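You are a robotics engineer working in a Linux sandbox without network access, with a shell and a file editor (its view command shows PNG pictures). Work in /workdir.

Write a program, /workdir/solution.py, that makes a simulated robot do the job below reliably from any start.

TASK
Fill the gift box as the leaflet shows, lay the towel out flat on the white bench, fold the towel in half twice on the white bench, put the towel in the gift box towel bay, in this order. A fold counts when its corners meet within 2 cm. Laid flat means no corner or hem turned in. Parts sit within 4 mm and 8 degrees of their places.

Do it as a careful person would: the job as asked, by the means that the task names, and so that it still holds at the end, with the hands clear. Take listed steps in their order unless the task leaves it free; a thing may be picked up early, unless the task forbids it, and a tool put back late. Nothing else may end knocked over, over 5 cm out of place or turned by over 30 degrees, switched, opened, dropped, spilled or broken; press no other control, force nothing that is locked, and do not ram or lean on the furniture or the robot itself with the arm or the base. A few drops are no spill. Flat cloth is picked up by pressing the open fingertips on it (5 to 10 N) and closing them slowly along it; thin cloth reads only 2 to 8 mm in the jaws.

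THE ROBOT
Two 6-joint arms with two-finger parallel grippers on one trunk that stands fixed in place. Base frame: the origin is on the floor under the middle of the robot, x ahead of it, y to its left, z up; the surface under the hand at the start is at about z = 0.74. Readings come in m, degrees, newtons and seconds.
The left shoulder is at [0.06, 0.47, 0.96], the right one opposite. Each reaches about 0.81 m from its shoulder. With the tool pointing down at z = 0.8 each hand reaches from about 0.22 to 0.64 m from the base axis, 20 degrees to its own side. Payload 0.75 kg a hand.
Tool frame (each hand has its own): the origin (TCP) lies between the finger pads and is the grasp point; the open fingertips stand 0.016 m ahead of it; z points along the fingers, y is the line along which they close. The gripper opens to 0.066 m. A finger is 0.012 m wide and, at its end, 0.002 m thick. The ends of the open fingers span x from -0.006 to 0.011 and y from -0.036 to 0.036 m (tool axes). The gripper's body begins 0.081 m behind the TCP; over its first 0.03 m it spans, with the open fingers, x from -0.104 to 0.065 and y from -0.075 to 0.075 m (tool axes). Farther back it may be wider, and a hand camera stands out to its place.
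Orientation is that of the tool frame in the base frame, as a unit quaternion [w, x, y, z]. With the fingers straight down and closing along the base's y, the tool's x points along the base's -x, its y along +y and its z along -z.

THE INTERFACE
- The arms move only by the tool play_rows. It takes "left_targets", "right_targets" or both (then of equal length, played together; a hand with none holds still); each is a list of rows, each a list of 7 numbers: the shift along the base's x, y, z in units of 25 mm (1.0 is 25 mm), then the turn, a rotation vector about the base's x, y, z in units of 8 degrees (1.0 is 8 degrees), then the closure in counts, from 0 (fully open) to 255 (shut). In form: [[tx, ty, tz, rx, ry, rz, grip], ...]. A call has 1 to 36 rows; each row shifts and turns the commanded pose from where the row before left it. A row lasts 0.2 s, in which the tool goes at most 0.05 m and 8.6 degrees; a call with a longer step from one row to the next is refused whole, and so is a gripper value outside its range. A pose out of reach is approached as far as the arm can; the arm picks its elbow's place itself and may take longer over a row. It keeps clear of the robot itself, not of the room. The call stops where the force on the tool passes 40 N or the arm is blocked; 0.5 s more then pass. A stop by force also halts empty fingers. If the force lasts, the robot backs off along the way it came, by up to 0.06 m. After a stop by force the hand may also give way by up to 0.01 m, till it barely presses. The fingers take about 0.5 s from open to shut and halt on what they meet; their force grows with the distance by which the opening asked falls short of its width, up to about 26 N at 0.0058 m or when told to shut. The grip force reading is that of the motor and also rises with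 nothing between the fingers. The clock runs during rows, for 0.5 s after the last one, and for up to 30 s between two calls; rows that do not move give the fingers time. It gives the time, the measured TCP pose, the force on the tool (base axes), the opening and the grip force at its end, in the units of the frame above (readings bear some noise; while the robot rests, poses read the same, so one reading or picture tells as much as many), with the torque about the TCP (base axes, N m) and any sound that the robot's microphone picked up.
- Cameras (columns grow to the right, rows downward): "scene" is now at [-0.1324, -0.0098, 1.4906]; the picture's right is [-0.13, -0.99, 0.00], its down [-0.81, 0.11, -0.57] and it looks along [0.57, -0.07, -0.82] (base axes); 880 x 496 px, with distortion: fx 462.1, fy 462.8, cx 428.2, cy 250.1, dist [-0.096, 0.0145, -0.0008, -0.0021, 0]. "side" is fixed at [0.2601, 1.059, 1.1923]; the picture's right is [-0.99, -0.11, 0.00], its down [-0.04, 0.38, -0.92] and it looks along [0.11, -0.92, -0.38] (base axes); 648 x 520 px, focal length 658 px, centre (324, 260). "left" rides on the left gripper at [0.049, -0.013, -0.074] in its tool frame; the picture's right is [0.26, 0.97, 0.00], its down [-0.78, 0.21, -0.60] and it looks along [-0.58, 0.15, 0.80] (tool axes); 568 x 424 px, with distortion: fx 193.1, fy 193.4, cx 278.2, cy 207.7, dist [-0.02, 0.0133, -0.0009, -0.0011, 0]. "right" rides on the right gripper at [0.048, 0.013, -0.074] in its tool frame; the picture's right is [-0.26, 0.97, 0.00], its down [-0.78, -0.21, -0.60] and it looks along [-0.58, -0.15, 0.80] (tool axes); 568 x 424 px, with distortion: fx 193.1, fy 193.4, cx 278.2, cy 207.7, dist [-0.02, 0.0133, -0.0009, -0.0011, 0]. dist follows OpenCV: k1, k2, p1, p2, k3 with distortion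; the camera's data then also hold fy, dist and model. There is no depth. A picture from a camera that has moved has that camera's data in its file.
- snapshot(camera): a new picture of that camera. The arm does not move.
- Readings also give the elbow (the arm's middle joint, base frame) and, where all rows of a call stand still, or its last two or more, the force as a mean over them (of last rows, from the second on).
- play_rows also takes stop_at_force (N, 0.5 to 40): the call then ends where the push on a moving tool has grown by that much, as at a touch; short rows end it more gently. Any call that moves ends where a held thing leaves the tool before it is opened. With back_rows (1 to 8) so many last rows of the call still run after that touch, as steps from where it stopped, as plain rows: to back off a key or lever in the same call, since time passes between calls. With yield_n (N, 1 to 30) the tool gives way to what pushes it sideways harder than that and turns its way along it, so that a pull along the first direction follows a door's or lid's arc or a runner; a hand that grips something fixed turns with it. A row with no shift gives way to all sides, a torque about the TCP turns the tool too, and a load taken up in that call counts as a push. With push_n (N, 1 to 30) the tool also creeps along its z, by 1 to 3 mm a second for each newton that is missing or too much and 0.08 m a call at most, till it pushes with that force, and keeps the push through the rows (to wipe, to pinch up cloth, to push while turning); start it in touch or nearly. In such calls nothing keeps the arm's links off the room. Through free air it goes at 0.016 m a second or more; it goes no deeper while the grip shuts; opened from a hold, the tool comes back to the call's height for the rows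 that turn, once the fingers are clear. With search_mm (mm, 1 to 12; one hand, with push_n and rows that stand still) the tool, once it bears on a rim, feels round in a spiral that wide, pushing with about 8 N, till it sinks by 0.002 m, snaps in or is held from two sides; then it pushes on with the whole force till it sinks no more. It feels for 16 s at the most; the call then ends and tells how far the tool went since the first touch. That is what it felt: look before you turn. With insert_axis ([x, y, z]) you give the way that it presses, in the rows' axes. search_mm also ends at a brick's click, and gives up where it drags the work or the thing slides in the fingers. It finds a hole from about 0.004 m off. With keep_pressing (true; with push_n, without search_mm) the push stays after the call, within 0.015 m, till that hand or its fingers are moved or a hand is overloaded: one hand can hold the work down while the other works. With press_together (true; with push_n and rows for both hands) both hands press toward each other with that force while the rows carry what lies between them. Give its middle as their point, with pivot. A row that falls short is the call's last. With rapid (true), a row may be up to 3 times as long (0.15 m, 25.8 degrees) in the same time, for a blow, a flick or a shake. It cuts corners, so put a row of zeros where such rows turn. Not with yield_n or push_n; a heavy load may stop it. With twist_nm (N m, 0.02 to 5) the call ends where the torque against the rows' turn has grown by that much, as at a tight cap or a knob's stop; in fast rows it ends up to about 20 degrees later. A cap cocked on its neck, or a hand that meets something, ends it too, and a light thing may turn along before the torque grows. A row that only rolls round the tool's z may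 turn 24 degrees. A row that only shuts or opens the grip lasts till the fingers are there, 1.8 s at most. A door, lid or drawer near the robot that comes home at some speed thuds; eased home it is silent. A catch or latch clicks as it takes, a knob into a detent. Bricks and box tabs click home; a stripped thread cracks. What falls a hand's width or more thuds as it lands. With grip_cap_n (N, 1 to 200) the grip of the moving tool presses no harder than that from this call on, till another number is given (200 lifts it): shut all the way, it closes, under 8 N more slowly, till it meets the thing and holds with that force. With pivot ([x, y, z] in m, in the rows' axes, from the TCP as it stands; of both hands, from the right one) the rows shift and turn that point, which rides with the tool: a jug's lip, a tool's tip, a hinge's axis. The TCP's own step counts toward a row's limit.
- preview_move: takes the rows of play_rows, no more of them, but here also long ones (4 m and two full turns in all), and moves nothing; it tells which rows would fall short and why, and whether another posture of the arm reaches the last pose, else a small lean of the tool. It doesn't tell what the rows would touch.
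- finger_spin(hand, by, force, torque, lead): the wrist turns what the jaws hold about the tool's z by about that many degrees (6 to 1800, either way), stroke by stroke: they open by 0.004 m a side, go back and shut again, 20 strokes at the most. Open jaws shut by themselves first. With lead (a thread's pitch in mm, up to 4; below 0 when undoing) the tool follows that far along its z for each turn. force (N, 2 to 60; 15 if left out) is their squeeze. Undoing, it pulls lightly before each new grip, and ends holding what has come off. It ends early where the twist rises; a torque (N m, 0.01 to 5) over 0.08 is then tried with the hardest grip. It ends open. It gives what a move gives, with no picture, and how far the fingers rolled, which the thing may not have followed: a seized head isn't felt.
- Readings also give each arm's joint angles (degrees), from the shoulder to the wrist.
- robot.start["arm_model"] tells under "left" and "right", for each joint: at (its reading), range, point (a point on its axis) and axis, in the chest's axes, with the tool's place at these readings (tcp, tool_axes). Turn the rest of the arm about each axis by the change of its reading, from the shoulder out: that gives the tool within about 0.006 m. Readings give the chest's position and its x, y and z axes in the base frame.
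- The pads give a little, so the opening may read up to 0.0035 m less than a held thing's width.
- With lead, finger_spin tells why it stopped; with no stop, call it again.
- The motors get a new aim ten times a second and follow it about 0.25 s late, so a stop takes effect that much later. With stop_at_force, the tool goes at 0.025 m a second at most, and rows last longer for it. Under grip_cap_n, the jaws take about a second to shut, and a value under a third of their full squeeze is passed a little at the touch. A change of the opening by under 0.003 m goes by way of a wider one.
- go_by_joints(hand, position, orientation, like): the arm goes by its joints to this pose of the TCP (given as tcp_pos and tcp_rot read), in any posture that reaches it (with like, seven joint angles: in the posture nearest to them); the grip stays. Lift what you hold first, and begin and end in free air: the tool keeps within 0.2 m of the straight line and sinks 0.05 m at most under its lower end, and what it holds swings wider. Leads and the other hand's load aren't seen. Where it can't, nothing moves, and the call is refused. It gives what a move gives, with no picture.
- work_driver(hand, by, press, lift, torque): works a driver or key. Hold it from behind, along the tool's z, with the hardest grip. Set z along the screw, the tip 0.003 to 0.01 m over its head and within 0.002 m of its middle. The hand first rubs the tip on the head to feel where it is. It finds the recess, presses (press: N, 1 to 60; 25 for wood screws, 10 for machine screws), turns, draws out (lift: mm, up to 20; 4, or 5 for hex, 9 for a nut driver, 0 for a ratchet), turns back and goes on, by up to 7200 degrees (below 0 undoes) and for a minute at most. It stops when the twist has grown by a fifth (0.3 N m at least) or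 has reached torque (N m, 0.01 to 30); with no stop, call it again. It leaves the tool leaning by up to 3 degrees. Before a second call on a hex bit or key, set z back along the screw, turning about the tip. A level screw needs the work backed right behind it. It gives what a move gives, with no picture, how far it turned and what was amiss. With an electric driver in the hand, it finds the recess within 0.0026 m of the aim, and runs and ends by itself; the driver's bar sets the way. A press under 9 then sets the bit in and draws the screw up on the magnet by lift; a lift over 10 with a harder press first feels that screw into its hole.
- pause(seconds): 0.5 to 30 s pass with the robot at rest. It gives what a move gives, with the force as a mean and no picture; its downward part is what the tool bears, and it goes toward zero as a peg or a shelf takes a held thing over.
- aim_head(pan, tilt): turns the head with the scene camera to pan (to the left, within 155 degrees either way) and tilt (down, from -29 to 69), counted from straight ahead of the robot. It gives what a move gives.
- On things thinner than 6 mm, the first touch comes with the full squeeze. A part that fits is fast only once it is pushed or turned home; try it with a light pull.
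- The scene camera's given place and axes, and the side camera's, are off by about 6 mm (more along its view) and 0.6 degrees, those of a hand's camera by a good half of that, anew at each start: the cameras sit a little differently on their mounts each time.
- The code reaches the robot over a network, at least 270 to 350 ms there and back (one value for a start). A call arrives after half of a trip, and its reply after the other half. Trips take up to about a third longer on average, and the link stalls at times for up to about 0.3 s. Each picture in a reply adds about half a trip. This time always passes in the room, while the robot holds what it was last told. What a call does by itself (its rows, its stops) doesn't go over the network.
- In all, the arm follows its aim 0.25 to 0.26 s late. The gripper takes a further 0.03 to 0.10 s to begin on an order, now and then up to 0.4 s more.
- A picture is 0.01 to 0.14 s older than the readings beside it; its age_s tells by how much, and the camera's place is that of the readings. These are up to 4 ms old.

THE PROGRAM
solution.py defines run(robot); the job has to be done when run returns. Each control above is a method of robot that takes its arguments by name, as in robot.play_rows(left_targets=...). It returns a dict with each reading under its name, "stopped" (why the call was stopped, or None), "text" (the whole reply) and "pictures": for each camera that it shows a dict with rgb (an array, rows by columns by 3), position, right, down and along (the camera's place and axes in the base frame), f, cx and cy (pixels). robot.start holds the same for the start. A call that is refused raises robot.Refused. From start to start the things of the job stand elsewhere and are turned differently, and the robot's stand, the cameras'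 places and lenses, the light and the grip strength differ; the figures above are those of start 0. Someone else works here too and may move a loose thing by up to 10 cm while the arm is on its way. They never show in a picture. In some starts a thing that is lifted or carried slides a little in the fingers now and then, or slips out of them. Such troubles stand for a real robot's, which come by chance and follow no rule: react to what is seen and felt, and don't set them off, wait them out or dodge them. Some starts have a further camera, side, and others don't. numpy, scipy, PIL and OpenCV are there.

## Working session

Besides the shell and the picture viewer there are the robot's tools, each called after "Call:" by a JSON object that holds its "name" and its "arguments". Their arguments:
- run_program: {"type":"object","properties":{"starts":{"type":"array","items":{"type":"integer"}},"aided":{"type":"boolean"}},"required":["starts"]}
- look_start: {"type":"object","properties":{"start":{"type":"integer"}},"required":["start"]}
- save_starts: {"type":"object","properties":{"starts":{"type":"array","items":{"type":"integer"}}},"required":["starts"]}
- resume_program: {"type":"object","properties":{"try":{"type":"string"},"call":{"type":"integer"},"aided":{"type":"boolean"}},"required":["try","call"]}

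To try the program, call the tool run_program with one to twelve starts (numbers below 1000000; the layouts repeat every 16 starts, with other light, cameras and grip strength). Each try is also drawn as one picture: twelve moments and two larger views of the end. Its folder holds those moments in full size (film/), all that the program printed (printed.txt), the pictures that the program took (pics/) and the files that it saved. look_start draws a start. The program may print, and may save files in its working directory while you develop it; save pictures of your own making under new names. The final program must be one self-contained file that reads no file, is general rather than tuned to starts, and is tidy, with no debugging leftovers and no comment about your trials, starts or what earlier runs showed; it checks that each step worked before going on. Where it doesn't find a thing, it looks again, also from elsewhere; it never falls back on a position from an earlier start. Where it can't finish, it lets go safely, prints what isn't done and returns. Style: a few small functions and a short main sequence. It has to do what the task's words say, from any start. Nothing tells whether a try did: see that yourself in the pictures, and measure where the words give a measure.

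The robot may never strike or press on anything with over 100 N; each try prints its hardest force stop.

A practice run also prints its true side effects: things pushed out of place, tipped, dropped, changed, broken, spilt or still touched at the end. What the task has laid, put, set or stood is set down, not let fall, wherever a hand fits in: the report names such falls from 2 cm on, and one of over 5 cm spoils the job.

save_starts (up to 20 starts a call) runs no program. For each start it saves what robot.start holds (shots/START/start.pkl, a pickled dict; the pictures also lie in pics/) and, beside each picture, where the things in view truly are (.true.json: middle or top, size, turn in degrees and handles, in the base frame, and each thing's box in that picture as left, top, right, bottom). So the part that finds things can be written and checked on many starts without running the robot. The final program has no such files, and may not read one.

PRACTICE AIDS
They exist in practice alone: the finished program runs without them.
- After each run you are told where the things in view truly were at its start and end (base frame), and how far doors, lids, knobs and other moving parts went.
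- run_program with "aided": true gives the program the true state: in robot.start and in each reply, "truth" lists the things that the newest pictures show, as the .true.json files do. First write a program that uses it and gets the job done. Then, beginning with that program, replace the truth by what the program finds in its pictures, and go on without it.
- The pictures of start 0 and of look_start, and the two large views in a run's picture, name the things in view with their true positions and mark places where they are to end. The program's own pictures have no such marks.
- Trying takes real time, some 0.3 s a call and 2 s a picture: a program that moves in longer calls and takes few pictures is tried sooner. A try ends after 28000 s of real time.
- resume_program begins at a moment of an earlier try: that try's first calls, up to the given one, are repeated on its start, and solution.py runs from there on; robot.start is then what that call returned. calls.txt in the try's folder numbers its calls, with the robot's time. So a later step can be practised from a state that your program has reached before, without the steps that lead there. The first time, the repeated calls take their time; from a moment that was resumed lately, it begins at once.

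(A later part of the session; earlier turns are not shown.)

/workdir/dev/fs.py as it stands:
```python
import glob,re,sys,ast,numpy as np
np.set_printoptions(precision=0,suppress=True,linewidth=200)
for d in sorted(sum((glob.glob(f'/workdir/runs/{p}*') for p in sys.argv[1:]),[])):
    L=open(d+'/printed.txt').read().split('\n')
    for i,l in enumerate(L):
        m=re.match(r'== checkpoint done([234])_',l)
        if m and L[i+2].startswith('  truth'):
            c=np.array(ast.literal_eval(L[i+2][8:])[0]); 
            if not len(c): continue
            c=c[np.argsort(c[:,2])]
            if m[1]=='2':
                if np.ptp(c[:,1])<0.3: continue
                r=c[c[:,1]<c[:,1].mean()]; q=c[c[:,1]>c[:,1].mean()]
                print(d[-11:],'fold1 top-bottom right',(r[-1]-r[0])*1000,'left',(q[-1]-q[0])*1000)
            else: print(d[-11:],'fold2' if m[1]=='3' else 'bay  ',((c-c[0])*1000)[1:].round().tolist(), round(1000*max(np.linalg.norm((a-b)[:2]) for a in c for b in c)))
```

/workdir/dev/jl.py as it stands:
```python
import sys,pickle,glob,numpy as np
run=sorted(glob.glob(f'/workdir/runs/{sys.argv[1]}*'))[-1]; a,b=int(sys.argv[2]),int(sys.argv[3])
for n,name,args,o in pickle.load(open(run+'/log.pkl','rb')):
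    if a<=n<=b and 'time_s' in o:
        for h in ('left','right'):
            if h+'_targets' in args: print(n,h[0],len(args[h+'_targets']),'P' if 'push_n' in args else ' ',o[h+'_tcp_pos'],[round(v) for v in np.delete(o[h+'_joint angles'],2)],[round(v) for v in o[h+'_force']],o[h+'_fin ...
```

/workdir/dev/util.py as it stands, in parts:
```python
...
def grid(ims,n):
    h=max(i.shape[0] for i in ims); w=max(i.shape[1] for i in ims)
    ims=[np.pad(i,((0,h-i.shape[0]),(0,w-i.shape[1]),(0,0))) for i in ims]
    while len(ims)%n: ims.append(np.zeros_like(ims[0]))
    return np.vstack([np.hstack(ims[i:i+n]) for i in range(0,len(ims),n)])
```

```bash
cd /workdir && cat src/65_hang.py; for s in 16 19; do echo "=== $s"; sed -n '/checkpoint p7/,$p' runs/061_start$s/printed.txt | grep -v "^ *$\|  truth\|^   \[[0-9]* scene\]\|touch" | sed 's/np.float64//g; s/== checkpoint/==/' | cut -c1-150 | head -75; done
```

```text
# ---------------------------------------------------------------- finding the towel's corners in the air

HANGING_PLACE = np.array([0.39, 0.04, 1.43])
LEAST_DIAGONAL = 0.415  # between two hands that hold opposite corners, once the lower one has eased off


def pointing(arm, position, lean, turn=0.0):
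    """The tool at this position, leaning away from its shoulder, or by `turn` to the side of that."""
    return Frame(np.array(position, float), tool(arm.azimuth(np.array(position)) + turn * SIDE[arm.hand], lean))


def steepest(arm, position):
    """The tool at this position, as nearly upright as the arm allows."""
    poses = [pointing(arm, position, lean) for lean in range(0, 121, 5)]
    return next((pose for pose in poses if arm.reaches(pose, 4)), poses[-1])


def outline_gaps(view, points):
    """How far each point lies outside the towel's outline in this view, and whether the view can tell."""
    teal = opened(view.likeness(TOWEL_COLOUR) > 0.4, 1)
    pixels, away = view.project(points), np.linalg.norm(points - view.eye, axis=1)
    gaps = view.sample(cv2.distanceTransform((~teal).astype(np.uint8), cv2.DIST_L2, 5), pixels) * away / view.lens[0, 0]
    shown = (view.sample(view.robot_mask & ~teal, pixels, 1.0) < 0.5) & ((points - view.eye) @ view.axes[:, 2] > 0.02)
    doubt = 0.02 * np.maximum(away - 0.12, 0)
    return np.maximum(gaps - doubt, 0) * shown, shown


def lowest_tip(views, grip):
    """The lowest point of the towel that hangs from `grip`, carved out of its outlines; None if there is none."""
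    low, high = grip - [0.15, 0.15, 0.58], grip + [0.15, 0.15, -0.08]
    for step in (0.006, 0.0015):
        points = np.stack(np.meshgrid(*(np.arange(a, b, step) for a, b in zip(low, high))), -1).reshape(-1, 3)
        gaps, shown = zip(*(outline_gaps(view, points) for view in views))
        cost = points[:, 2] + 3 * np.linalg.norm(gaps, axis=0)
        cost[(np.sum(shown, 0) < max(len(views) - 1, 2)) | (np.max(gaps, 0) > 0.01)] = np.inf
        if np.isinf(cost.min()):
            return None
        tip = points[cost < cost.min() + step].mean(0) if step < 0.002 else points[np.argmin(cost)]
        low, high = tip - 0.018, tip + 0.018
    return tip


def rough_tip(view, grip):
    """The towel's lowest point in the scene camera's view, taken to hang plumb; None if nothing hangs there."""
    plumb = grip - np.arange(0.05, 0.6, 0.005)[:, None] * UP
    rows = plumb[:, None] + np.arange(-0.12, 0.12, 0.003)[:, None] * [0, 1, 0]
    covered = (view.sample(view.likeness(TOWEL_COLOUR), view.project(rows)) > 0.5).sum(1) > 1
    return plumb[covered][-1] if covered.sum() > 5 else None


def tip_width(view, tip):
    """How many millimetres wide the towel shows in this view a little above its tip."""
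    line = tip + 0.025 * UP + np.arange(-0.05, 0.05, 0.001)[:, None] * unit(np.cross(tip - view.eye, UP))
    return view.sample(view.likeness(TOWEL_COLOUR), view.project(line)).sum()


def look_at_tip(robot, arm, grip):
    """Looks at the hanging towel's lowest tip from two sides; returns it, the views and the side nearer to edge on."""
    views = [robot.look("scene")]
    tip = rough_tip(views[0], grip)
    if tip is None:
        raise Trouble("the towel slipped out of the fingers")
    for turn in (-28, 25):
        way = rot("z", arm.azimuth(grip) + turn * SIDE[arm.hand])[:, 0]
        robot.swing({arm: pointing(arm, at(grip - 0.16 * way, max(tip[2] + 0.02, BENCH + 0.18)), 72)}, gap=FULL_GAP)
        views.append(robot.look(arm.hand))
        found = lowest_tip(views, grip)
        tip = tip if found is None else found
        print("  tip", found, robot.controls.near(tip))  # DEBUG
    print("  widths", [tip_width(view, tip) for view in views[1:]])  # DEBUG
    return tip, views, -1 if tip_width(views[1], tip) < tip_width(views[2], tip) else 1


def take_lowest_tip(robot, arm, grip, misses):
    """Has the arm grip the lowest tip of the towel that hangs from `grip`; tells whether it did.

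    After each miss it comes from another side and grips higher. The wrist turns aside only while the tool is level."""
    def behind(back, turn):
        pose = pointing(arm, tip + (0.014 + 0.004 * misses) * UP, 92, turn)
        return shifted(pose, -back * pose.axes[:, 2])

    tip, views, side = look_at_tip(robot, arm, grip)
    turns = [turn for turn in side * (1, -1, 0)[misses % 3] * np.array([30, 15, 0])
             if arm.reaches(behind(0.12, turn), 3) and arm.reaches(behind(-0.02, turn), 3)]
    if not turns:
        raise Trouble(f"the towel's lowest corner hangs out of the {arm.hand} arm's reach")
    for way in ((0.12, 0), (0.09, turns[0])), ((0.035, turns[0]),):
        robot.move({arm: [behind(*step) for step in way]}, speed=0.1)
        views.append(robot.look(arm.hand))
        found = lowest_tip(views, grip)
        tip = tip if found is None else found
        print("  tip", found, robot.controls.near(tip))  # DEBUG
    robot.move({arm: [behind(-0.011 if misses else -0.006, turns[0])]}, speed=0.05)
    robot.grip([arm], 0.0, rows=4)
    print("  took", arm.gap, round(length(grip - arm.pose.origin), 3), turns[0], arm.joints, robot.other(arm).gap)  # DEBUG
    if holds_cloth(arm):
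        robot.move({arm: [pointing(arm, arm.pose.origin + 0.015 * UP, 92)]})
        return holds_cloth(arm)
    robot.grip([arm], FULL_GAP)
    robot.move({arm: [behind(0.08, turns[0]), behind(0.12, 0)]}, speed=0.1)
    return False


def hand_over(robot, giver, taker):
    """Lets the towel go with one hand, and hangs it up with the other."""
    level = max(taker.pose.origin[2], 1.14)
    robot.move({taker: [pointing(taker, (0.39, 0.04 + 0.04 * SIDE[taker.hand], level), 60)],
                giver: [pointing(giver, (0.39, 0.04 + 0.06 * SIDE[giver.hand], level), 60)]}, speed=0.14)
    robot.grip([giver], FULL_GAP)
    away = pointing(giver, (0.33, 0.04 + 0.22 * SIDE[giver.hand], level + 0.03), 40)
    robot.move({giver: [away, away], taker: [taker.pose, steepest(taker, HANGING_PLACE)]}, speed=0.14, settle=4)


def take_diagonal(robot, holder):
    """Goes from any grip on the towel to one by two opposite corners: the lowest tip is always a corner."""
    robot.move({holder: [steepest(holder, at(HANGING_PLACE, z)) for z in (1.1, HANGING_PLACE[2])]}, speed=0.14, settle=4)
    for handovers in range(5):
        taker = robot.other(holder)
        if not any(take_lowest_tip(robot, taker, holder.pose.origin, misses) for misses in range(5)):
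            break
        if handovers and length(holder.pose.origin - taker.pose.origin) > LEAST_DIAGONAL:
            return
        hand_over(robot, holder, taker)
        holder = taker
    raise Trouble("two opposite corners of the towel could not be found")


=== 16
== p7 call 254 t=403.2 real=570
== done0_256 call 256 t=406.5 real=575
STEP spread_towel
   [260 left]
  heap left [0.403 0.299 0.764] 0.0143
   [271 left]
  tray (array([0.005, 0.   , 0.   ]), 4.0)
  tray gap 0.0025
== room call 278 t=464.5 real=761
   [281 left]
  FAR left 0.018 285
  heap left [0.384 0.065 0.764] 0.012
   [289 right]
  tip [0.485 0.026 1.172] corner 2 off [14.  8. -2.] (z [1.406 1.382 1.174 1.19 ])
   [291 right]
  tip [0.476 0.013 1.174] corner 2 off [ 5. -5. -0.] (z [1.406 1.382 1.174 1.19 ])
  widths [np.float32(72.3854), np.float32(57.24569)]
   [293 right]
  tip [0.466 0.006 1.175] corner 2 off [ -7. -12.   1.] (z [1.407 1.382 1.174 1.193])
   [295 right]
  tip [0.462 0.002 1.175] corner 2 off [-10. -14.   0.] (z [1.407 1.383 1.175 1.203])
  took 0.0 0.248 30 [ 61.4  21.4  74.7  82.9 -43.1 -80.5] 0.0115
   [302 right]
  tip [0.485 0.026 1.173] corner 2 off [12.  4. -2.] (z [1.406 1.383 1.175 1.19 ])
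   [304 right]
  tip [0.478 0.017 1.175] corner 2 off [ 8. -4.  1.] (z [1.406 1.382 1.174 1.189])
  widths [np.float32(81.023605), np.float32(59.96472)]
   [306 right]
  tip [ 0.469 -0.     1.178] corner 2 off [ -1. -18.   4.] (z [1.406 1.383 1.174 1.188])
   [308 right]
  tip [0.471 0.001 1.178] corner 2 off [ -2. -16.   4.] (z [1.406 1.383 1.174 1.194])
  took 0.0032 0.242 -30 [ 37.2  23.1  70.6 -80.5 -41.9  80.2] 0.0115
   [317 left]
  tip [0.454 0.038 1.08 ] corner 1 off [ 67.   4. -19.] (z [1.082 1.099 1.412 1.373])
   [319 left]
  tip [0.392 0.119 1.085] corner 0 off [-4. -0.  2.] (z [1.083 1.099 1.412 1.373])
  widths [np.float32(91.32655), np.float32(47.982426)]
   [321 left]
  tip [0.391 0.12  1.086] corner 0 off [3. 4. 3.] (z [1.083 1.099 1.413 1.373])
   [323 left]
  tip [0.389 0.121 1.086] corner 0 off [-7.  1.  3.] (z [1.083 1.099 1.413 1.373])
  took 0.0035 0.34 30 [ 63.8   2.7 120.8  60.6 -56.4 -50. ] 0.0032
  FAR right 0.013 327
  FAR right 0.013 329
  FAR right 0.012 331
   [332 right]
  tip [0.551 0.084 0.944] corner 2 off [ 84.  83. -18.] (z [1.415 1.211 0.962 1.069])
   [334 right]
  tip [ 0.47  -0.001  0.962] corner 2 off [ 5. -6. -0.] (z [1.415 1.211 0.962 1.07 ])
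  widths [np.float32(28.22765), np.float32(0.0)]
   [336 right]
  tip [ 0.465 -0.006  0.962] corner 2 off [-4. -4. -1.] (z [1.415 1.211 0.963 1.072])
   [338 right]
  tip [ 0.463 -0.008  0.963] corner 2 off [ -5. -10.   0.] (z [1.416 1.211 0.963 1.071])
  took 0.0023 0.471 30 [ 60.7  37.9  92.6  55.5 -56.6 -39.5] 0.0032
== diag call 341 t=606.4 real=1341
== crown call 344 t=617.9 real=1391
  ear left [0.273 0.308 0.742] -62 1.0 0.001 corner 1 off [ 0. -1. -1.] (z [0.753 0.743 0.751 0.743])
  ear right [0.294 0.052 0.742] 66 0.28 0.1 corner 3 off [-30.   0.  -1.] (z [0.753 0.743 0.751 0.743])
== crown call 348 t=630.9 real=1445
  ear left [0.277 0.307 0.742] -62 1.0 -0.003 corner 1 off [ 1. -1. -1.] (z [0.756 0.743 0.75  0.746])
  ear right [0.325 0.096 0.742] 72 0.7 0.072 corner 3 off [-43.  47.  -4.] (z [0.756 0.743 0.75  0.746])
   [353 right]
  corner right [ -8. -29.   0.] 0.22 corner 3 off [-50.  16.  -4.] (z [0.756 0.743 0.745 0.746])
spread towel: a corner of the towel is not where it was seen
 353
== done0_356 call 356 t=648.9 real=1510
STEP spread_towel
== room call 357 t=648.9 real=1513
   [360 left]
  FAR left 0.012 364
  heap left [0.462 0.373 0.764] 0.0078
   [368 right]
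  tip [ 0.525 -0.009  1.024] corner 2 off [52. 35. -5.] (z [1.398 1.253 1.029 1.113])
   [370 right]
=== 19
== p7 call 397 t=581.0 real=856
== done0_399 call 399 t=584.4 real=862
STEP spread_towel
   [403 left]
  FAR left 0.018 407
  heap left [0.525 0.389 0.764] 0.0172
   [414 left]
  tray (array([0.005, 0.01 , 0.   ]), 4.0)
  tray gap 0.0026
== room call 421 t=646.0 real=1057
   [424 left]
  FAR left 0.015 428
  heap left [0.327 0.09  0.764] 0.0138
   [432 right]
  tip [ 0.4   -0.021  1.252] corner 0 off [-14. -17.  12.] (z [1.24  1.266 1.399 1.414])
   [434 right]
  tip [ 0.401 -0.02   1.252] corner 0 off [-13. -16.  11.] (z [1.241 1.266 1.399 1.414])
  widths [np.float32(27.891897), np.float32(49.707687)]
  FAR right 0.07 435
  STUCK right [ 55.1 -20.9 110.1  -3.    1.3   4.5] [6] 11 435
   [438 right]
  tip [ 0.408 -0.008  1.252] corner 0 off [-6. -4. 11.] (z [1.241 1.267 1.4   1.413])
   [440 right]
  tip [ 0.409 -0.007  1.252] corner 0 off [-6. -3. 11.] (z [1.241 1.267 1.4   1.413])
  took 0.0026 0.167 -30 [ 40.1  13.6  72.8 -91.7 -43.   96.1] 0.0133
  FAR right 0.026 443
  STUCK right [  52.3    6.3   80.3 -110.7   -3.   113.7] [1] 7 443
spread towel: it found no way there; nothing moved
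  ^^^^^^^^^^^^^^^^^^^^^^^^^^^^^^^^^^^^^^^^^^^^^^^^^^^^^^^^^^^^^^^^^^^^^^
  File "solution.py", line 773, in call
    reply = getattr(self.controls, control)(**arguments)
  File "solution.py", line 2224, in f
    o = getattr(s.r, name)(**a); s.n += 1; s.note(o)
           ~~~~~~~~~~~~^^
Refused: it found no way there; nothing moved
 443
== done0_450 call 450 t=718.8 real=1422
STEP spread_towel
== room call 451 t=718.8 real=1425
   [454 left]
  FAR left 0.017 458
  heap left [0.362 0.053 0.764] 0.0096
   [462 right]
  tip [ 0.359 -0.017  1.231] corner 1 off [6. 1. 0.] (z [1.403 1.231 1.361 1.38 ])
   [464 right]
  tip [ 0.359 -0.018  1.231] corner 1 off [6. 0. 0.] (z [1.402 1.231 1.361 1.38 ])
  widths [np.float32(15.527451), np.float32(0.0)]
   [466 right]
  tip [ 0.356 -0.018  1.231] corner 1 off [ 3. -0.  0.] (z [1.402 1.231 1.361 1.38 ])
   [468 right]
  tip [ 0.355 -0.019  1.232] corner 1 off [ 2. -1.  1.] (z [1.402 1.231 1.361 1.38 ])
  took 0.0026 0.184 30 [ 71.9   5.4  87.1  84.1 -44.6 -82.2] 0.0096
  FAR right 0.03 472
  STUCK right [ 57.9  -1.7  92.2  58.8  -2.6 -57.3] [2] 8 472
   [479 left]
  tip [0.473 0.007 0.955] corner 3 off [ 24. -28.  -5.] (z [1.233 1.41  1.043 0.96 ])
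   [481 left]
  tip [0.476 0.015 0.958] corner 3 off [ 32. -19.  -2.] (z [1.233 1.41  1.044 0.96 ])
  widths [np.float32(25.703215), np.float32(45.680267)]
   [483 left]
  tip [0.45  0.033 0.96 ] corner 3 off [ 4. -1. -0.] (z [1.233 1.41  1.044 0.96 ])
   [485 left]
  tip [0.45  0.033 0.96 ] corner 3 off [ 5. -1. -0.] (z [1.233 1.41  1.044 0.96 ])
  took 0.0026 0.456 -30 [ 36.6  33.9 101.1 -55.7 -59.4  35.1] 0.0023
== diag call 488 t=802.7 real=1783
  FAR left 0.124 489
  STUCK left [ 46.3  -8.2 120.9   8.3  -1.2 -10.1] [7] 12 489
== crown call 493 t=816.5 real=1836
  ear left [0.317 0.282 0.742] -56 1.0 0.079 corner 2 off [ 3.  0. -1.] (z [0.744 0.768 0.743 0.76 ])
  ear right [0.338 0.015 0.742] 85 0.6 0.0 corner 0 off [-33. -35.  -2.] (z [0.744 0.768 0.743 0.76 ])
   [498 left]
```

```bash
cd /workdir && cat > dev/sp.sh <<'E'
#!/bin/bash
# sp.sh run first_call last_call : compact spread log
sed -n '/checkpoint p7/,$p' /workdir/runs/$1*/printed.txt | grep "^  took\|^  heap\|^  ear\|STUCK\|^[a-z ]*: \|== checkpoint\|  corner\|  scoop\|stopped:\|^  truth" | sed 's/np.float64//g; s/== checkpoint/==/; s/ (z .*//; s/ t=.*//; s/  */ /g' | cut -c1-${2:-130}
E
chmod +x dev/sp.sh; for s in 20 21 22 23; do echo "=== $s"; dev/sp.sh 061_start$s | awk '/== done2/{exit} {print}' ; done; dev/sp.sh 061_start16 | tail -14;  dev/sp.sh 061_start19 | tail -8
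```

```text
=== 20
== p7 call 359
== done0_361 call 361
 heap left [0.415 0.332 0.764] 0.0084
== room call 383
 [call 389 stopped: stopped in row 8 (left hand): the held thing left the tool; the commanded pose is now the ]
 heap left [0.395 0.07 0.764] 0.0248
spread towel: the towel's lowest corner hangs out of the right arm's reach
== done0_398 call 398
== room call 399
 heap left [0.382 0.07 0.764] 0.0105
 took 0.0021 0.172 -30 [ 43.9 14.7 74.5 -89.8 -45. 89.9] 0.0101
 STUCK right [ 56.5 7. 81. -52. -1.9 50.4] [1] 7 420
 took 0.0024 0.378 30 [ 70. 24.8 95.7 57.7 -51.4 -47.4] 0.0021
 STUCK left [ 53.3 1.7 105.6 3.7 -1. -4. ] [9] 12 437
 took 0.0021 0.446 30 [ 63.2 31.8 98.3 51.5 -59. -38.3] 0.0024
== diag call 453
== crown call 456
 ear left [0.371 0.324 0.742] -61 1.0 -0.001 corner 1 off [ 0. 1. -6.]
 ear right [0.365 0.066 0.742] 72 0.46 0.095 corner 3 off [-26. 14. -1.]
== crown call 460
 ear left [0.346 0.328 0.742] -64 1.0 -0.0 corner 1 off [ 1. 1. -7.]
 ear right [0.36 0.069 0.742] 74 0.62 0.1 corner 3 off [-26. 20. -1.]
== crown call 464
 ear left [0.343 0.328 0.742] -64 1.0 0.001 corner 1 off [ 0. 0. -7.]
 ear right [0.343 0.047 0.742] 67 1.0 0.096 corner 3 off [-1. -2. -1.]
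 corner right [1. 2. 0.] 1.0 corner 3 off [-1. -0. -1.]
 scoop [('right', 0.0018)]
== done1_479 call 479
 corners [[0.566, 0.395], [0.577, -0.045], [0.317, -0.042], [0.314, 0.39]] [1.0, 1.0, 1.0, 1.0] 0 [ 8. 10. -0. 2.] 0
 truth ([[0.31, 0.388, 0.746], [0.561, 0.395, 0.743], [0.574, -0.043, 0.743], [0.316, -0.039, 0.744]], 0.98)
 corner left [-2. -4. 0.] 1.0 corner 0 off [ 2. -2. -4.]
 corner right [-1. 2. 0.] 1.0 corner 3 off [ 1. -0. -2.]
 scoop [('left', 0.0024), ('right', 0.0024)]
 corner left [ 2. -5. 0.] 1.0 corner 1 off [ 5. -1. -1.]
 corner right [2. 1. 0.] 1.0 corner 2 off [ 3. 0. -1.]
 corner left [ 1. -6. 0.] 1.0 corner 1 off [ 6. -1. -1.]
 corner right [-3. -4. 0.] 1.0 corner 2 off [ 2. 0. -1.]
=== 21
== p7 call 340
== done0_342 call 342
 heap left [0.553 0.373 0.764] 0.0068
== room call 364
 heap left [0.354 0.123 0.764] 0.0168
 STUCK right [ 49.9 -23.6 114.2 -3.1 -0.2 2.8] [8] 13 378
 took 0.002 0.191 30 [ 63.4 6.9 82.1 87.7 -43.7 -88.9] 0.016
spread towel: an arm did not get where it was sent
== done0_394 call 394
== room call 395
 heap right [ 0.382 -0.043 0.764] 0.0084
 STUCK left [ 62.6 -27.4 134.4 -10.3 1.5 8. ] [3] 13 409
 took 0.0024 0.334 30 [ 59.7 4.3 117.1 58.7 -55. -47.4] 0.008
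 took 0.0 0.425 -30 [ 46.6 32.5 95.4 -56.4 -55.8 42. ] 0.002
 took 0.0024 0.436 30 [ 72.3 31.3 100. 51.6 -57.2 -36.1] 0.002
== diag call 445
== crown call 448
 ear left [0.344 0.307 0.742] -65 1.0 0.099 corner 3 off [ 1. 3. -7.]
 ear right [0.311 0.045 0.742] 60 1.0 -0.0 corner 1 off [ 1. -1. -1.]
 corner left [-0. 1. 0.] 1.0 corner 3 off [ 0. 4. -7.]
 scoop [('left', 0.0028)]
== done1_463 call 463
 corners [[0.553, 0.366], [0.523, -0.073], [0.266, -0.056], [0.305, 0.381]] [1.0, 1.0, 1.0, 1.0] 0 [ 8. 7. 7. -2.] 0
 truth ([[0.264, -0.055, 0.749], [0.516, -0.073, 0.746], [0.549, 0.362, 0.743], [0.3, 0.374, 0.754]], 1.0)
 corner left [-5. -4. 0.] 1.0 corner 3 off [ 0. 3. -12.]
 corner right [1. 1. 0.] 1.0 corner 0 off [ 3. -0. -7.]
 scoop [('left', 0.0028), ('right', 0.0028)]
 corner left [ 0. -8. 0.] 1.0 corner 2 off [ 3. -0. -1.]
 corner right [ 7. -2. 0.] 1.0 corner 1 off [ 8. 1. -4.]
=== 22
== p7 call 304
== done0_306 call 306
 heap left [0.538 0.453 0.764] 0.0061
== room call 328
 heap left [0.357 0.118 0.764] 0.0082
spread towel: the towel slipped out of the fingers
== done0_343 call 343
== room call 344
 heap left [0.41 0.096 0.764] 0.0084
 took 0.0 0.381 -30 [ 38.9 22.2 103.4 -58.8 -56.3 42.5] 0.0082
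 took 0.0 0.381 30 [ 63.6 26.7 95.1 56. -53.3 -47.6] 0.0082
 took 0.0 0.372 0 [ 52.4 18.5 107.5 -1.9 -39.3 -0.6] 0.0082
 took 0.0038 0.371 30 [ 64.2 26.4 93.8 57.4 -52.6 -49.2] 0.0082
 took 0.0026 0.391 -30 [ 41.9 13. 119.8 -56.1 -64.5 39.1] 0.0034
 took 0.0023 0.471 30 [ 68.4 31.6 107.8 48.9 -65. -31.8] 0.0025
== diag call 433
== crown call 436
 ear left [0.271 0.304 0.742] -61 1.0 -0.002 corner 1 off [-8. 2. -1.]
 ear right [0.32 0.083 0.742] 65 0.23 0.095 corner 3 off [-49. 34. -1.]
== crown call 440
 ear left [0.27 0.304 0.742] -61 1.0 0.001 corner 1 off [-7. 3. -1.]
 ear right [0.321 0.082 0.742] 70 0.56 0.099 corner 3 off [-46. 33. -1.]
== crown call 444
 ear left [0.269 0.304 0.742] -61 1.0 -0.001 corner 1 off [-7. 3. -1.]
 ear right [0.322 0.079 0.742] 70 0.58 0.099 corner 3 off [-42. 31. -1.]
spread towel: the towel's upper corner is not to be seen
== done0_449 call 449
== room call 450
 heap left [0.462 0.386 0.764] 0.004
 took 0.0023 0.416 30 [ 67.7 37.8 83.8 55.4 -52.7 -47.1] 0.0038
 STUCK right [ 55.8 14.1 93.8 -19. -2.6 16.9] [8] 12 471
=== 23
== p7 call 306
== done0_308 call 308
 heap left [0.54 0.427 0.764] 0.0096
== room call 330
 heap left [0.374 0.018 0.764] 0.0143
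 took 0.0028 0.207 -30 [ 45.7 22.3 67.1 -86.5 -41.5 87. ] 0.0139
 STUCK right [ 57.2 14.6 74.6 -58.5 -2.5 57.8] [2] 8 351
 took 0.0028 0.311 30 [ 64.6 9.1 105.4 65.3 -48.1 -56.5] 0.0028
 took 0.0015 0.47 30 [ 67.5 27.2 116.4 52.2 -66. -29.9] 0.0025
 took 0.0 0.445 -30 [ 34.4 25.7 112.6 -49.7 -62.7 29.7] 0.0025
 took 0.0043 0.449 0 [ 50.7 21. 122.7 1.8 -54.7 -2.3] 0.0025
== diag call 407
== crown call 410
 ear left [0.322 0.299 0.742] -63 0.99 0.1 corner 0 off [ 3. 5. -8.]
 ear right [0.332 0.03 0.742] 64 1.0 0.0 corner 2 off [ 2. -1. -1.]
 corner left [-1. -5. 0.] 1.0 corner 0 off [ 1. 2. -7.]
 scoop [('left', 0.0028)]
== done1_425 call 425
 corners [[0.548, 0.356], [0.495, -0.083], [0.273, -0.052], [0.293, 0.377]] [1.0, 1.0, 1.0, 1.0] 2 [ 11. -26. -2. 6.] 2
 truth ([[0.286, 0.371, 0.751], [0.541, 0.353, 0.745], [0.486, -0.081, 0.746], [0.266, -0.052, 0.743]], 0.96)
== room call 426
 heap right [ 0.308 -0.037 0.764] 0.0043
 took 0.0022 0.382 -30 [ 27.7 20.5 105.2 -57. -52.9 41.8] 0.0043
 took 0.0022 0.454 -30 [ 49.6 38.9 89.3 -52.1 -55. 37.8] 0.0019
== diag call 462
== crown call 465
 ear left [0.361 0.343 0.742] -71 0.99 0.098 corner 0 off [ 4. 4. -7.]
 ear right [0.341 0.067 0.742] 57 1.0 -0.018 corner 2 off [ 3. 2. -1.]
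== crown call 397
 ear left [0.292 0.302 0.742] -60 1.0 -0.001 corner 1 off [ 1. 1. -1.]
 ear right [0.311 0.08 0.742] 67 0.21 0.1 corner 3 off [-48. 25. -4.]
== crown call 401
 ear left [0.289 0.304 0.742] -60 1.0 0.003 corner 1 off [ 1. -0. -1.]
 ear right [0.313 0.087 0.742] 69 0.44 0.1 corner 3 off [-51. 31. -3.]
== crown call 405
 ear left [0.283 0.303 0.742] -59 1.0 0.001 corner 1 off [ 1. -2. -1.]
 ear right [0.312 0.088 0.742] 69 0.42 0.1 corner 3 off [-51. 33. -3.]
spread towel: the towel's upper corner is not to be seen
== done0_410 call 410
== room call 411
 heap left [0.455 0.368 0.764] 0.008
 took 0.0023 0.383 30 [ 59.6 22.3 100.4 60.6 -53.5 -47.7] 0.0076
 scoop [('left', 0.0026)]
== done1_508 call 508
 corners [[0.548, 0.331], [0.465, -0.096], [0.265, -0.051], [0.291, 0.35]] [1.0, 0.98, 0.88, 1.0] 0 [ 3. -45. -31. 8.] 0
 truth ([[0.454, -0.096, 0.744], [0.31, -0.039, 0.749], [0.287, 0.348, 0.743], [0.543, 0.332, 0.743]], 0.92)
== room call 509
 heap right [ 0.414 -0.06 0.764] 0.0042
 STUCK left [ 27.3 -16.3 139.1 3.2 1.2 -7.7] [16] 18 520
 took 0.0021 0.397 -30 [ 34.2 10.8 126.1 -59.7 -62.7 36.1] 0.0042
```

```bash
cd /workdir/dev && python3 - <<'E'
import cv2,glob,numpy as np
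from util import grid
ims=[]
for s,ns in ((16,(345,349,398)),(20,(457,461,465)),(22,(437,445)),(21,(449,))):
    for n in ns:
        im=cv2.imread(glob.glob(f'../runs/061_start{s}/v{n:04d}_scene.png')[0])[130:400,130:560]
        im=np.clip(255*(im/255.)**0.8,0,255).astype(np.uint8); cv2.putText(im,f'{s}/{n}',(3,14),0,0.5,(0,255,255),1); ims.append(im)
cv2.imwrite('../v/a.png',grid(ims,3))
E
```

```text
(no output)
```

View /workdir/v/a.png

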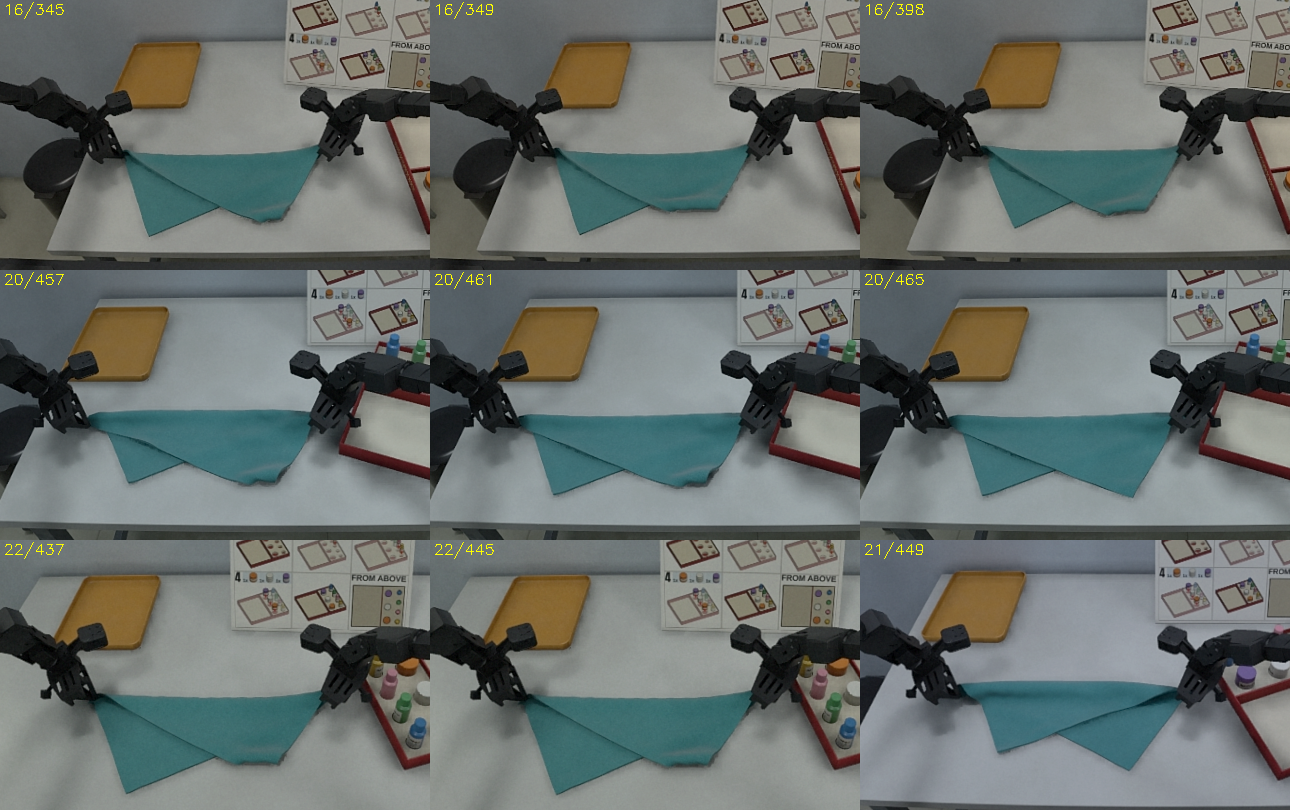

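```bash
cd /workdir/dev && python3 - <<'E'
import cv2,glob,numpy as np
from util import grid
ims=[]
for s,ns in ((23,(411,425)),(21,(463,)),(19,(494,508)),(20,(479,))):
    for n in ns:
        im=cv2.imread(glob.glob(f'../runs/061_start{s}/v{n:04d}_scene.png')[0])[130:430,130:560]
        im=np.clip(255*(im/255.)**0.8,0,255).astype(np.uint8); cv2.putText(im,f'{s}/{n}',(3,14),0,0.5,(0,255,255),1); ims.append(im)
cv2.imwrite('../v/a.png',grid(ims,3))
E
python3 jl.py 061_start23 408 424 | cut -c1-130; python3 jl.py 061_start19 500 507 | cut -c1-130; python3 jl.py 061_start21 384 388 | cut -c1-200
```

```text
408 l 13   [0.354, 0.2259, 1.1595] [39, -23, 106, 1, 49, -2] [5, -7, 4] 0.0025  
408 r 13   [0.3605, -0.0618, 1.1539] [53, 0, 86, 2, 46, -2] [-6, -9, -8] 0.0043  
409 l 13   [0.276, 0.427, 1.0627] [-5, -32, 121, 18, 85, -65] [0, -3, 4] 0.0022  
409 r 13   [0.2809, -0.065, 1.0554] [61, 7, 85, 0, 69, 2] [-4, -7, -4] 0.0043  
410 l 18   [0.471, 0.4224, 0.7672] [-2, 30, 113, 34, 35, -90] [-6, -1, 4] 0.0022  
410 r 18   [0.4776, -0.0662, 0.7682] [42, 48, 74, 10, 39, -24] [-11, -8, 4] 0.0043  
412 l 3   [0.4713, 0.4224, 0.7672] [-2, 30, 113, 34, 35, -90] [-1, 0, 0] 0.0403  
413 l 6   [0.4745, 0.4377, 0.8206] [-4, 22, 112, 28, 42, -85] [0, -1, -7] 0.0403  
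414 l 11   [0.3362, 0.2839, 0.7974] [42, 16, 127, -23, 36, -3] [0, 1, 3] 0.0288  
416 l 6   [0.336, 0.2777, 0.7612] [43, 23, 126, -26, 32, 1] [-4, 4, 4] 0.0288  
417 l 4 P [0.3369, 0.2776, 0.7584] [43, 24, 126, -27, 32, 2] [-11, 7, 17] 0.0288  
418 l 11 P [0.3516, 0.279, 0.7586] [41, 24, 124, -26, 31, -1] [-4, 1, 8] 0.0028  
419 l 3   [0.3509, 0.2811, 0.7756] [40, 22, 124, -24, 34, -4] [-1, 0, -7] 0.0028  
420 l 24   [0.6035, 0.3492, 1.0727] [8, 41, 27, 12, 101, -66] [0, -3, 3] 0.0025  
420 r 24   [0.6002, -0.0466, 1.071] [37, 48, 24, 6, 64, -17] [-2, 1, 0] 0.0043  
421 l 22   [0.3017, 0.3558, 0.7671] [17, 14, 142, 29, 23, -86] [3, -7, 4] 0.0025  
421 r 22   [0.3022, -0.0453, 0.7781] [61, 35, 97, -3, 35, 12] [3, 9, 3] 0.0043  
422 l 3   [0.2994, 0.3532, 0.7669] [18, 14, 142, 29, 24, -86] [-1, -2, 1] 0.0195  
422 r 3   [0.2975, -0.0407, 0.7784] [62, 35, 97, -2, 35, 11] [0, 1, 1] 0.0201 row 1 (row 1: the arm can't take that pose from this
423 l 6   [0.2896, 0.3621, 0.8159] [17, 2, 143, 19, 34, -75] [-1, 0, -6] 0.0406  
423 r 6   [0.2908, -0.0505, 0.8291] [62, 26, 101, -1, 38, 10] [-1, 0, -7] 0.0403  
424 l 23   [0.2432, 0.6193, 1.0199] [-39, -21, 119, 0, 85, -9] [1, 0, -5] 0.0406  
424 r 23   [0.2447, -0.6578, 1.0334] [-47, -19, 114, 2, 83, -19] [7, -6, 3] 0.0403  
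500 l 4 P [0.3322, 0.2571, 0.7606] [47, 24, 124, -29, 33, 11] [-11, 7, 21] 0.0296  
501 l 11 P [0.345, 0.2586, 0.7587] [45, 25, 123, -30, 32, 10] [-5, 1, 10] 0.0078  
502 l 3   [0.3458, 0.2633, 0.7755] [44, 22, 123, -27, 35, 7] [1, -2, -7] 0.0026  
503 l 24   [0.6085, 0.3516, 1.0697] [10, 41, 27, 8, 100, -64] [2, -2, 4] 0.0026  
503 r 24   [0.5988, -0.0458, 1.0685] [37, 47, 26, 4, 63, -12] [-7, -2, -2] 0.0023  
504 l 22   [0.2959, 0.3513, 0.7668] [20, 13, 144, 25, 20, -83] [2, -6, 6] 0.0026  
504 r 22   [0.301, -0.0476, 0.774] [61, 35, 98, -4, 34, 17] [2, 8, 3] 0.0023  
505 l 3   [0.2945, 0.3566, 0.765] [19, 13, 144, 25, 20, -83] [0, 0, 3] 0.0406  
505 r 3   [0.3012, -0.0569, 0.7669] [61, 35, 98, -5, 35, 17] [-1, 0, 1] 0.0403  
506 l 6   [0.2879, 0.3617, 0.8148] [19, 1, 144, 15, 31, -71] [-1, 1, -6] 0.0406  
506 r 6   [0.2944, -0.061, 0.8172] [61, 28, 99, -4, 41, 17] [0, -2, -6] 0.0403  
507 l 22   [0.2404, 0.6259, 1.0174] [-37, -21, 120, -4, 83, -7] [1, 0, -5] 0.0406  
507 r 22   [0.2431, -0.6614, 1.0224] [-46, -18, 116, 0, 82, -13] [7, -5, 3] 0.0403  
384 r 5   [0.4244, -0.0511, 1.2631] [64, 7, 83, 87, -44, -88] [-5, -8, -5] 0.0648  
385 r 5   [0.4252, -0.0501, 1.2642] [63, 7, 82, 88, -44, -89] [-1, -1, 0] 0.002  
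386 r 6   [0.4252, -0.0473, 1.2783] [49, 0, 88, 80, 0, -80] [1, 3, -1] 0.002  
387 l 7   [0.39, 0.0756, 1.3388] [51, 1, 59, -2, 50, 1] [7, -10, 11] 0.0156  
387 r 7   [0.4073, -0.0224, 1.2773] [53, 3, 75, -5, 23, 5] [-6, -9, -8] 0.002 row 4 (row 4: joint 4, 6 at its end (1 is at the shoulder); short by 0.009 m and 6.0 degrees) 
388 r 2   [0.4071, -0.0221, 1.2776] [53, 3, 75, -5, 23, 4] [1, 2, 2] 0.0656  
```

View /workdir/v/a.png

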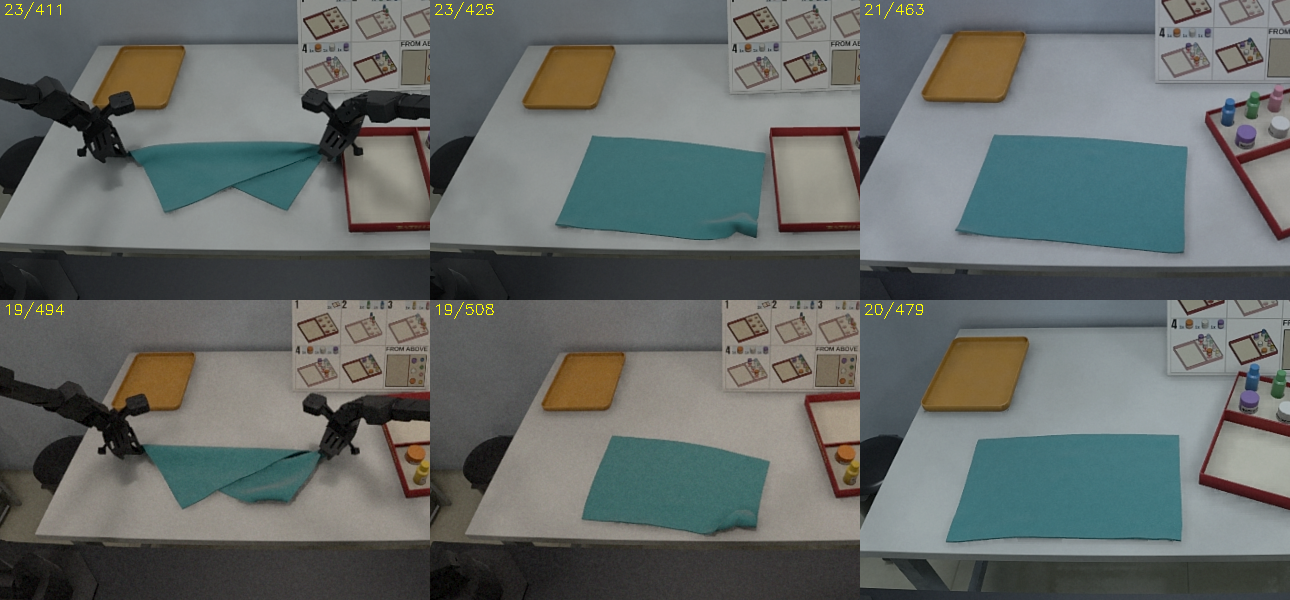

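```bash
cd /workdir && python3 dev/fs.py 061 | cut -c1-150; for s in 16 19 20 21 22 23; do echo "== $s"; grep -o "('truth', array([^)]*)" runs/061_start$s/printed.txt | sed "s/('truth', array(//; s/  */ /g" | tail -7 | tr '\n' ' '; echo; done; sed -n '/STEP stow/,$p' runs/061_start21/printed.txt | grep -v "^ *$" | cut -c1-200 | head -20
```

```text
061_start20 fold1 top-bottom right [-4. -7. 18.] left [ 5. -6.  4.]
061_start21 fold1 top-bottom right [ -3. -12.   9.] left [ 5. -9.  7.]
061_start21 fold2 [[-3.0, -11.0, 6.0], [-1.0, -11.0, 13.0], [-6.0, -1.0, 20.0]] 11
== 16
[ 1.7, 2.2, 52. ]) [-0.4, 1.5, 23. ]) [-0.4, 1.5, -1. ]) [ 20.7, -445.8, -5. ]) [ 0.9, 1. , 51. ]) [ 0.9, 1. , 25. ]) [-0. , 1.1, -1. ]) 
== 19
[-5.1, -2.5, 30. ]) [-1.7, 1.2, 22. ]) [-1.5, 3.2, 29. ]) [-5.8, -0.4, 22. ]) [-4.9, -0.5, 29. ]) [ 2.2, -0.2, 22. ]) [ 2.1, -1.2, -1. ]) 
== 20
[ 2. , -3.3, 55. ]) [-0.3, 0.1, 23. ]) [ 0. , -0.8, -1. ]) [-357.3, 264.8, -5. ]) [ 2.1, -3.4, 47. ]) [-0.2, 0. , 20. ]) [-0.8, -1.3, -1. ]) 
== 21
[-0.1, -2. , 25. ]) [-0.3, 0.2, 24. ]) [ 1. , 0.8, -1. ]) [-80.2, 348.7, -5. ]) [-0.7, -2.1, 51. ]) [ 0.6, -1.5, 25. ]) [ 1.9, -1. , -1. ]) 
== 22
[-0.6, 0.1, -1. ]) [ 210.1, -119.3, -5. ]) [-0.8, 1.5, 68. ]) [-0.2, 3.4, 23. ]) [-1.5, 2.7, 21. ]) [ 0.9, -0. , 21. ]) [-0.1, 0.2, -1. ]) 
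== 23
[-315.5, 0.4, -5. ]) [-315.5, 1.4, -5. ]) [ 0.5, -0.1, 53. ]) [ 0.5, 0.9, 25. ]) [ 3.5, -0.2, 31. ]) [ 1.5, 0.9, 22. ]) [ 1.5, 0.9, -1. ]) 
STEP stow_towel
  lean 0 0 [53. 45. 71. 10. 50. 56.] [ 48.  42.  93.  84.  24. -17.]
   [500 right]
  corner right [ 2. -0.  0.] 1.0 corner 0 off [12. -1. -1.] (z [0.749 0.743 0.763 0.756])
  lean 0 0 [52. 49. 72. 11. 45. 55.] [ 48.  48.  91. -85. -24. 151.]
  touch [(np.float64(1.5), np.float64(13.5))]
  FAR right 0.017 504
  scoop [('right', 0.0096)]
   [505 right]
   towel [[0.427, -0.002, 0.774], [0.432, 0.001, 0.75], [0.428, 0.019, 0.784], [0.432, 0.001, 0.779]] 0.25 gaps 0.0316 0.0096
RES 0.0096 [[-36.0, -5.0, -35.0], [-40.0, -20.0, -16.0], [-33.0, 17.0, -26.0], [-40.0, 1.0, -35.0]]
  FAR right 0.013 506
  ways [(np.float64(0.46), [0.4, -0.9], [-0.11, 0.29, -0.95]), (np.float64(0.66), [0.4, -0.9], [-0.17, 0.42, -0.89]), (np.float64(0.75), [0.4, -0.9], [-0.06, 0.15, -0.99])]
"solution.py", line 2095, in stow_towel
    print("RES", arm.gap, ((tw(robot) - fingertips(arm)) @ arm.pose.axes * 1000).round().tolist())  # DEBUG
  File "solution.py", line 2274, in tw
    v = robot.look(cam); t = robot.controls.truth.get('towel', {})
  File "solution.py", line 2233, in _look2
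    v = _look(self, camera); c = self.controls
  File "solution.py", line 863, in look
```

```bash
cd /workdir && cat src/55_pack.py | sed -n '60,150p'; grep -n "truth" runs/061_start19/printed.txt | head -5 | cut -c1-200
```

```text
        below = bench.pocket(kind).local(arm.pose.place(seen.origin))[2]
        robot.move({arm: [shifted(arm.pose, (POCKET_DEPTH + 0.014 - below) * UP)]}, speed=0.04)
    raise Trouble(f"the {kind.name} does not go into its pocket")


def in_pocket(view, bench, kind):
    """Whether this view shows the part down in its pocket."""
    pocket = bench.pocket(kind)
    nearer = [hull for hull in bench.hulls(kind) if length(hull.mean(0) - view.eye) < length(pocket.origin - view.eye)]
    hidden = fingers_before(view, kind) | view.covered_by(*nearer)
    down, up = (search_part(view, kind, shifted(pocket, z * UP), 0.003, 0.001, hidden)[1] for z in (0, POCKET_DEPTH))
    print("  packed", kind.name, round(down, 2), round(up, 2), part_truth(kind))  # DEBUG
    return down > max(up, 0.45)


def views_of(robot, place):
    """Two close views of a place, from either side, by the nearer hand."""
    arm, views = robot.right if place[1] < 0.03 else robot.left, []
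    robot.park(robot.other(arm))
    for turn in (-40, 40):
        poses = [Frame(at(place, BENCH + 0.02) - 0.15 * axes[:, 2], axes)
                 for lean in range(20, 46, 5) for axes in [tool(arm.azimuth(place) + turn * (1 - lean / 70), lean)]]
        poses.append(Frame(at(place, BENCH + 0.17), tool(arm.azimuth(place) + turn)))
        pose = next((pose for pose in poses if arm.reaches(pose, 2) and arm.bend(pose) > 12), None)
        if pose:
            robot.travel(arm, pose, OVER_PARTS + 0.02, settle=1, gap=FULL_GAP)
            views.append(robot.look(arm.hand))
    return views


def rested(kind, frame, heights):
    """The frame, set upright if it is nearly so, and lifted out of the bench or the box's floor."""
    middle = frame.place([0, 0, kind.height / 2])
    floor = BENCH + BOX_FLOOR * heights[Plan.area(middle + 0.004 * ring(6))].any()
    if frame.axes[2, 2] > 0.94:
        frame = level_frame(middle, z=BENCH if floor == BENCH else middle[2] - kind.height / 2)
    return shifted(frame, max(floor - part_hull(kind, frame)[:, 2].min(), 0) * UP)


def seek_part(robot, bench, kind):
    """Looks closely for a part that may stand or lie anywhere, and notes it as packed if it is in its pocket."""
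    bench.parts.pop(kind, None)
    allowed = bench.area & (Plan.grid()[..., 0] < bench.front + 0.56) & ~(grown(bench.tray_area(), 4) & (kind is CANDLE))
    pocket, heights = bench.pocket(kind), bench.heights()
    for place in (*part_candidates(bench.view, kind, allowed)[:2], bench.lost, pocket.origin):
        views = views_of(robot, place)
        frame = views and (fit_silhouette(views, kind, place) if kind.colour else search_raised(views, kind, place, heights))
        print("  sought", place[:2], frame and (frame.place([0, 0, kind.height / 2]), frame.axes[:, 2]), robot.controls.truth.get(kind.name))  # DEBUG
        if frame:
            if length(pocket.local(frame.place([0, 0, kind.height / 2]))[:2]) < 0.007 and frame.axes[2, 2] > 0.99:
                bench.box = see_box(views[-1], bench, [part_hull(kind, pocket, 0.002)])
                if in_pocket(views[-1], bench, kind):
                    return bench.packed.add(kind)
            bench.parts[kind] = rested(kind, frame, heights)
            return
    raise Trouble(f"the {kind.name} is not to be seen")


def pack_part(robot, bench, kind):
    """Takes a part to its pocket, by way of a nearer spot if need be. After a failure it is first sought anew."""
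    if kind in bench.tried or kind not in bench.parts:
        seek_part(robot, bench, kind)
    bench.tried.add(kind)
    if kind in bench.packed:
        return
    obstacles = Obstacles(bench.heights(kind))
    for relays in itertools.count():
        if carry := plan_packing(robot, bench, kind, bench.parts[kind], obstacles):
            break
        relay = relays < 3 and plan_relay(robot, bench, kind, obstacles)
        if not relay:
            raise Trouble(f"neither hand has a way to take the {kind.name}")
        print("relay", kind.name, relay.arm.hand, relay.lean, relay.goal.origin)  # DEBUG
        pick_part(robot, bench, kind, relay)
        stand_part(robot, bench, relay.goal, relay.put)
    print(kind.name, f"({carry.lean}, ")  # DEBUG
    pick_part(robot, bench, kind, carry)
    carry_part(robot, bench, carry.goal, carry.put)
    insert_part(robot, bench, carry.put)
    let_go_of_part(robot, bench)
    if not in_pocket(robot.look("right"), bench, kind):
        raise Trouble(f"the {kind.name} does not seem to sit in its pocket")
    bench.packed.add(kind)


18:  traced 48 ('truth', array([ -81.5, -684.3,   -5. ]), 1)
20:  held 0.0286 [0. 0.] 0.93 0.93  ('truth', array([  27.3, -509.7,   13. ]), 1)
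22:  stood [0.329 0.036 0.74 ] ('truth', array([  27.2, -510.7,   -5. ]), 1)
29:  traced 55 ('truth', array([  25. , -512.5,   -5. ]), 1)
31:  held 0.0286 [0. 0.] 0.92 0.92  ('truth', array([ 3.4, -0.4, 48. ]), 1)
```

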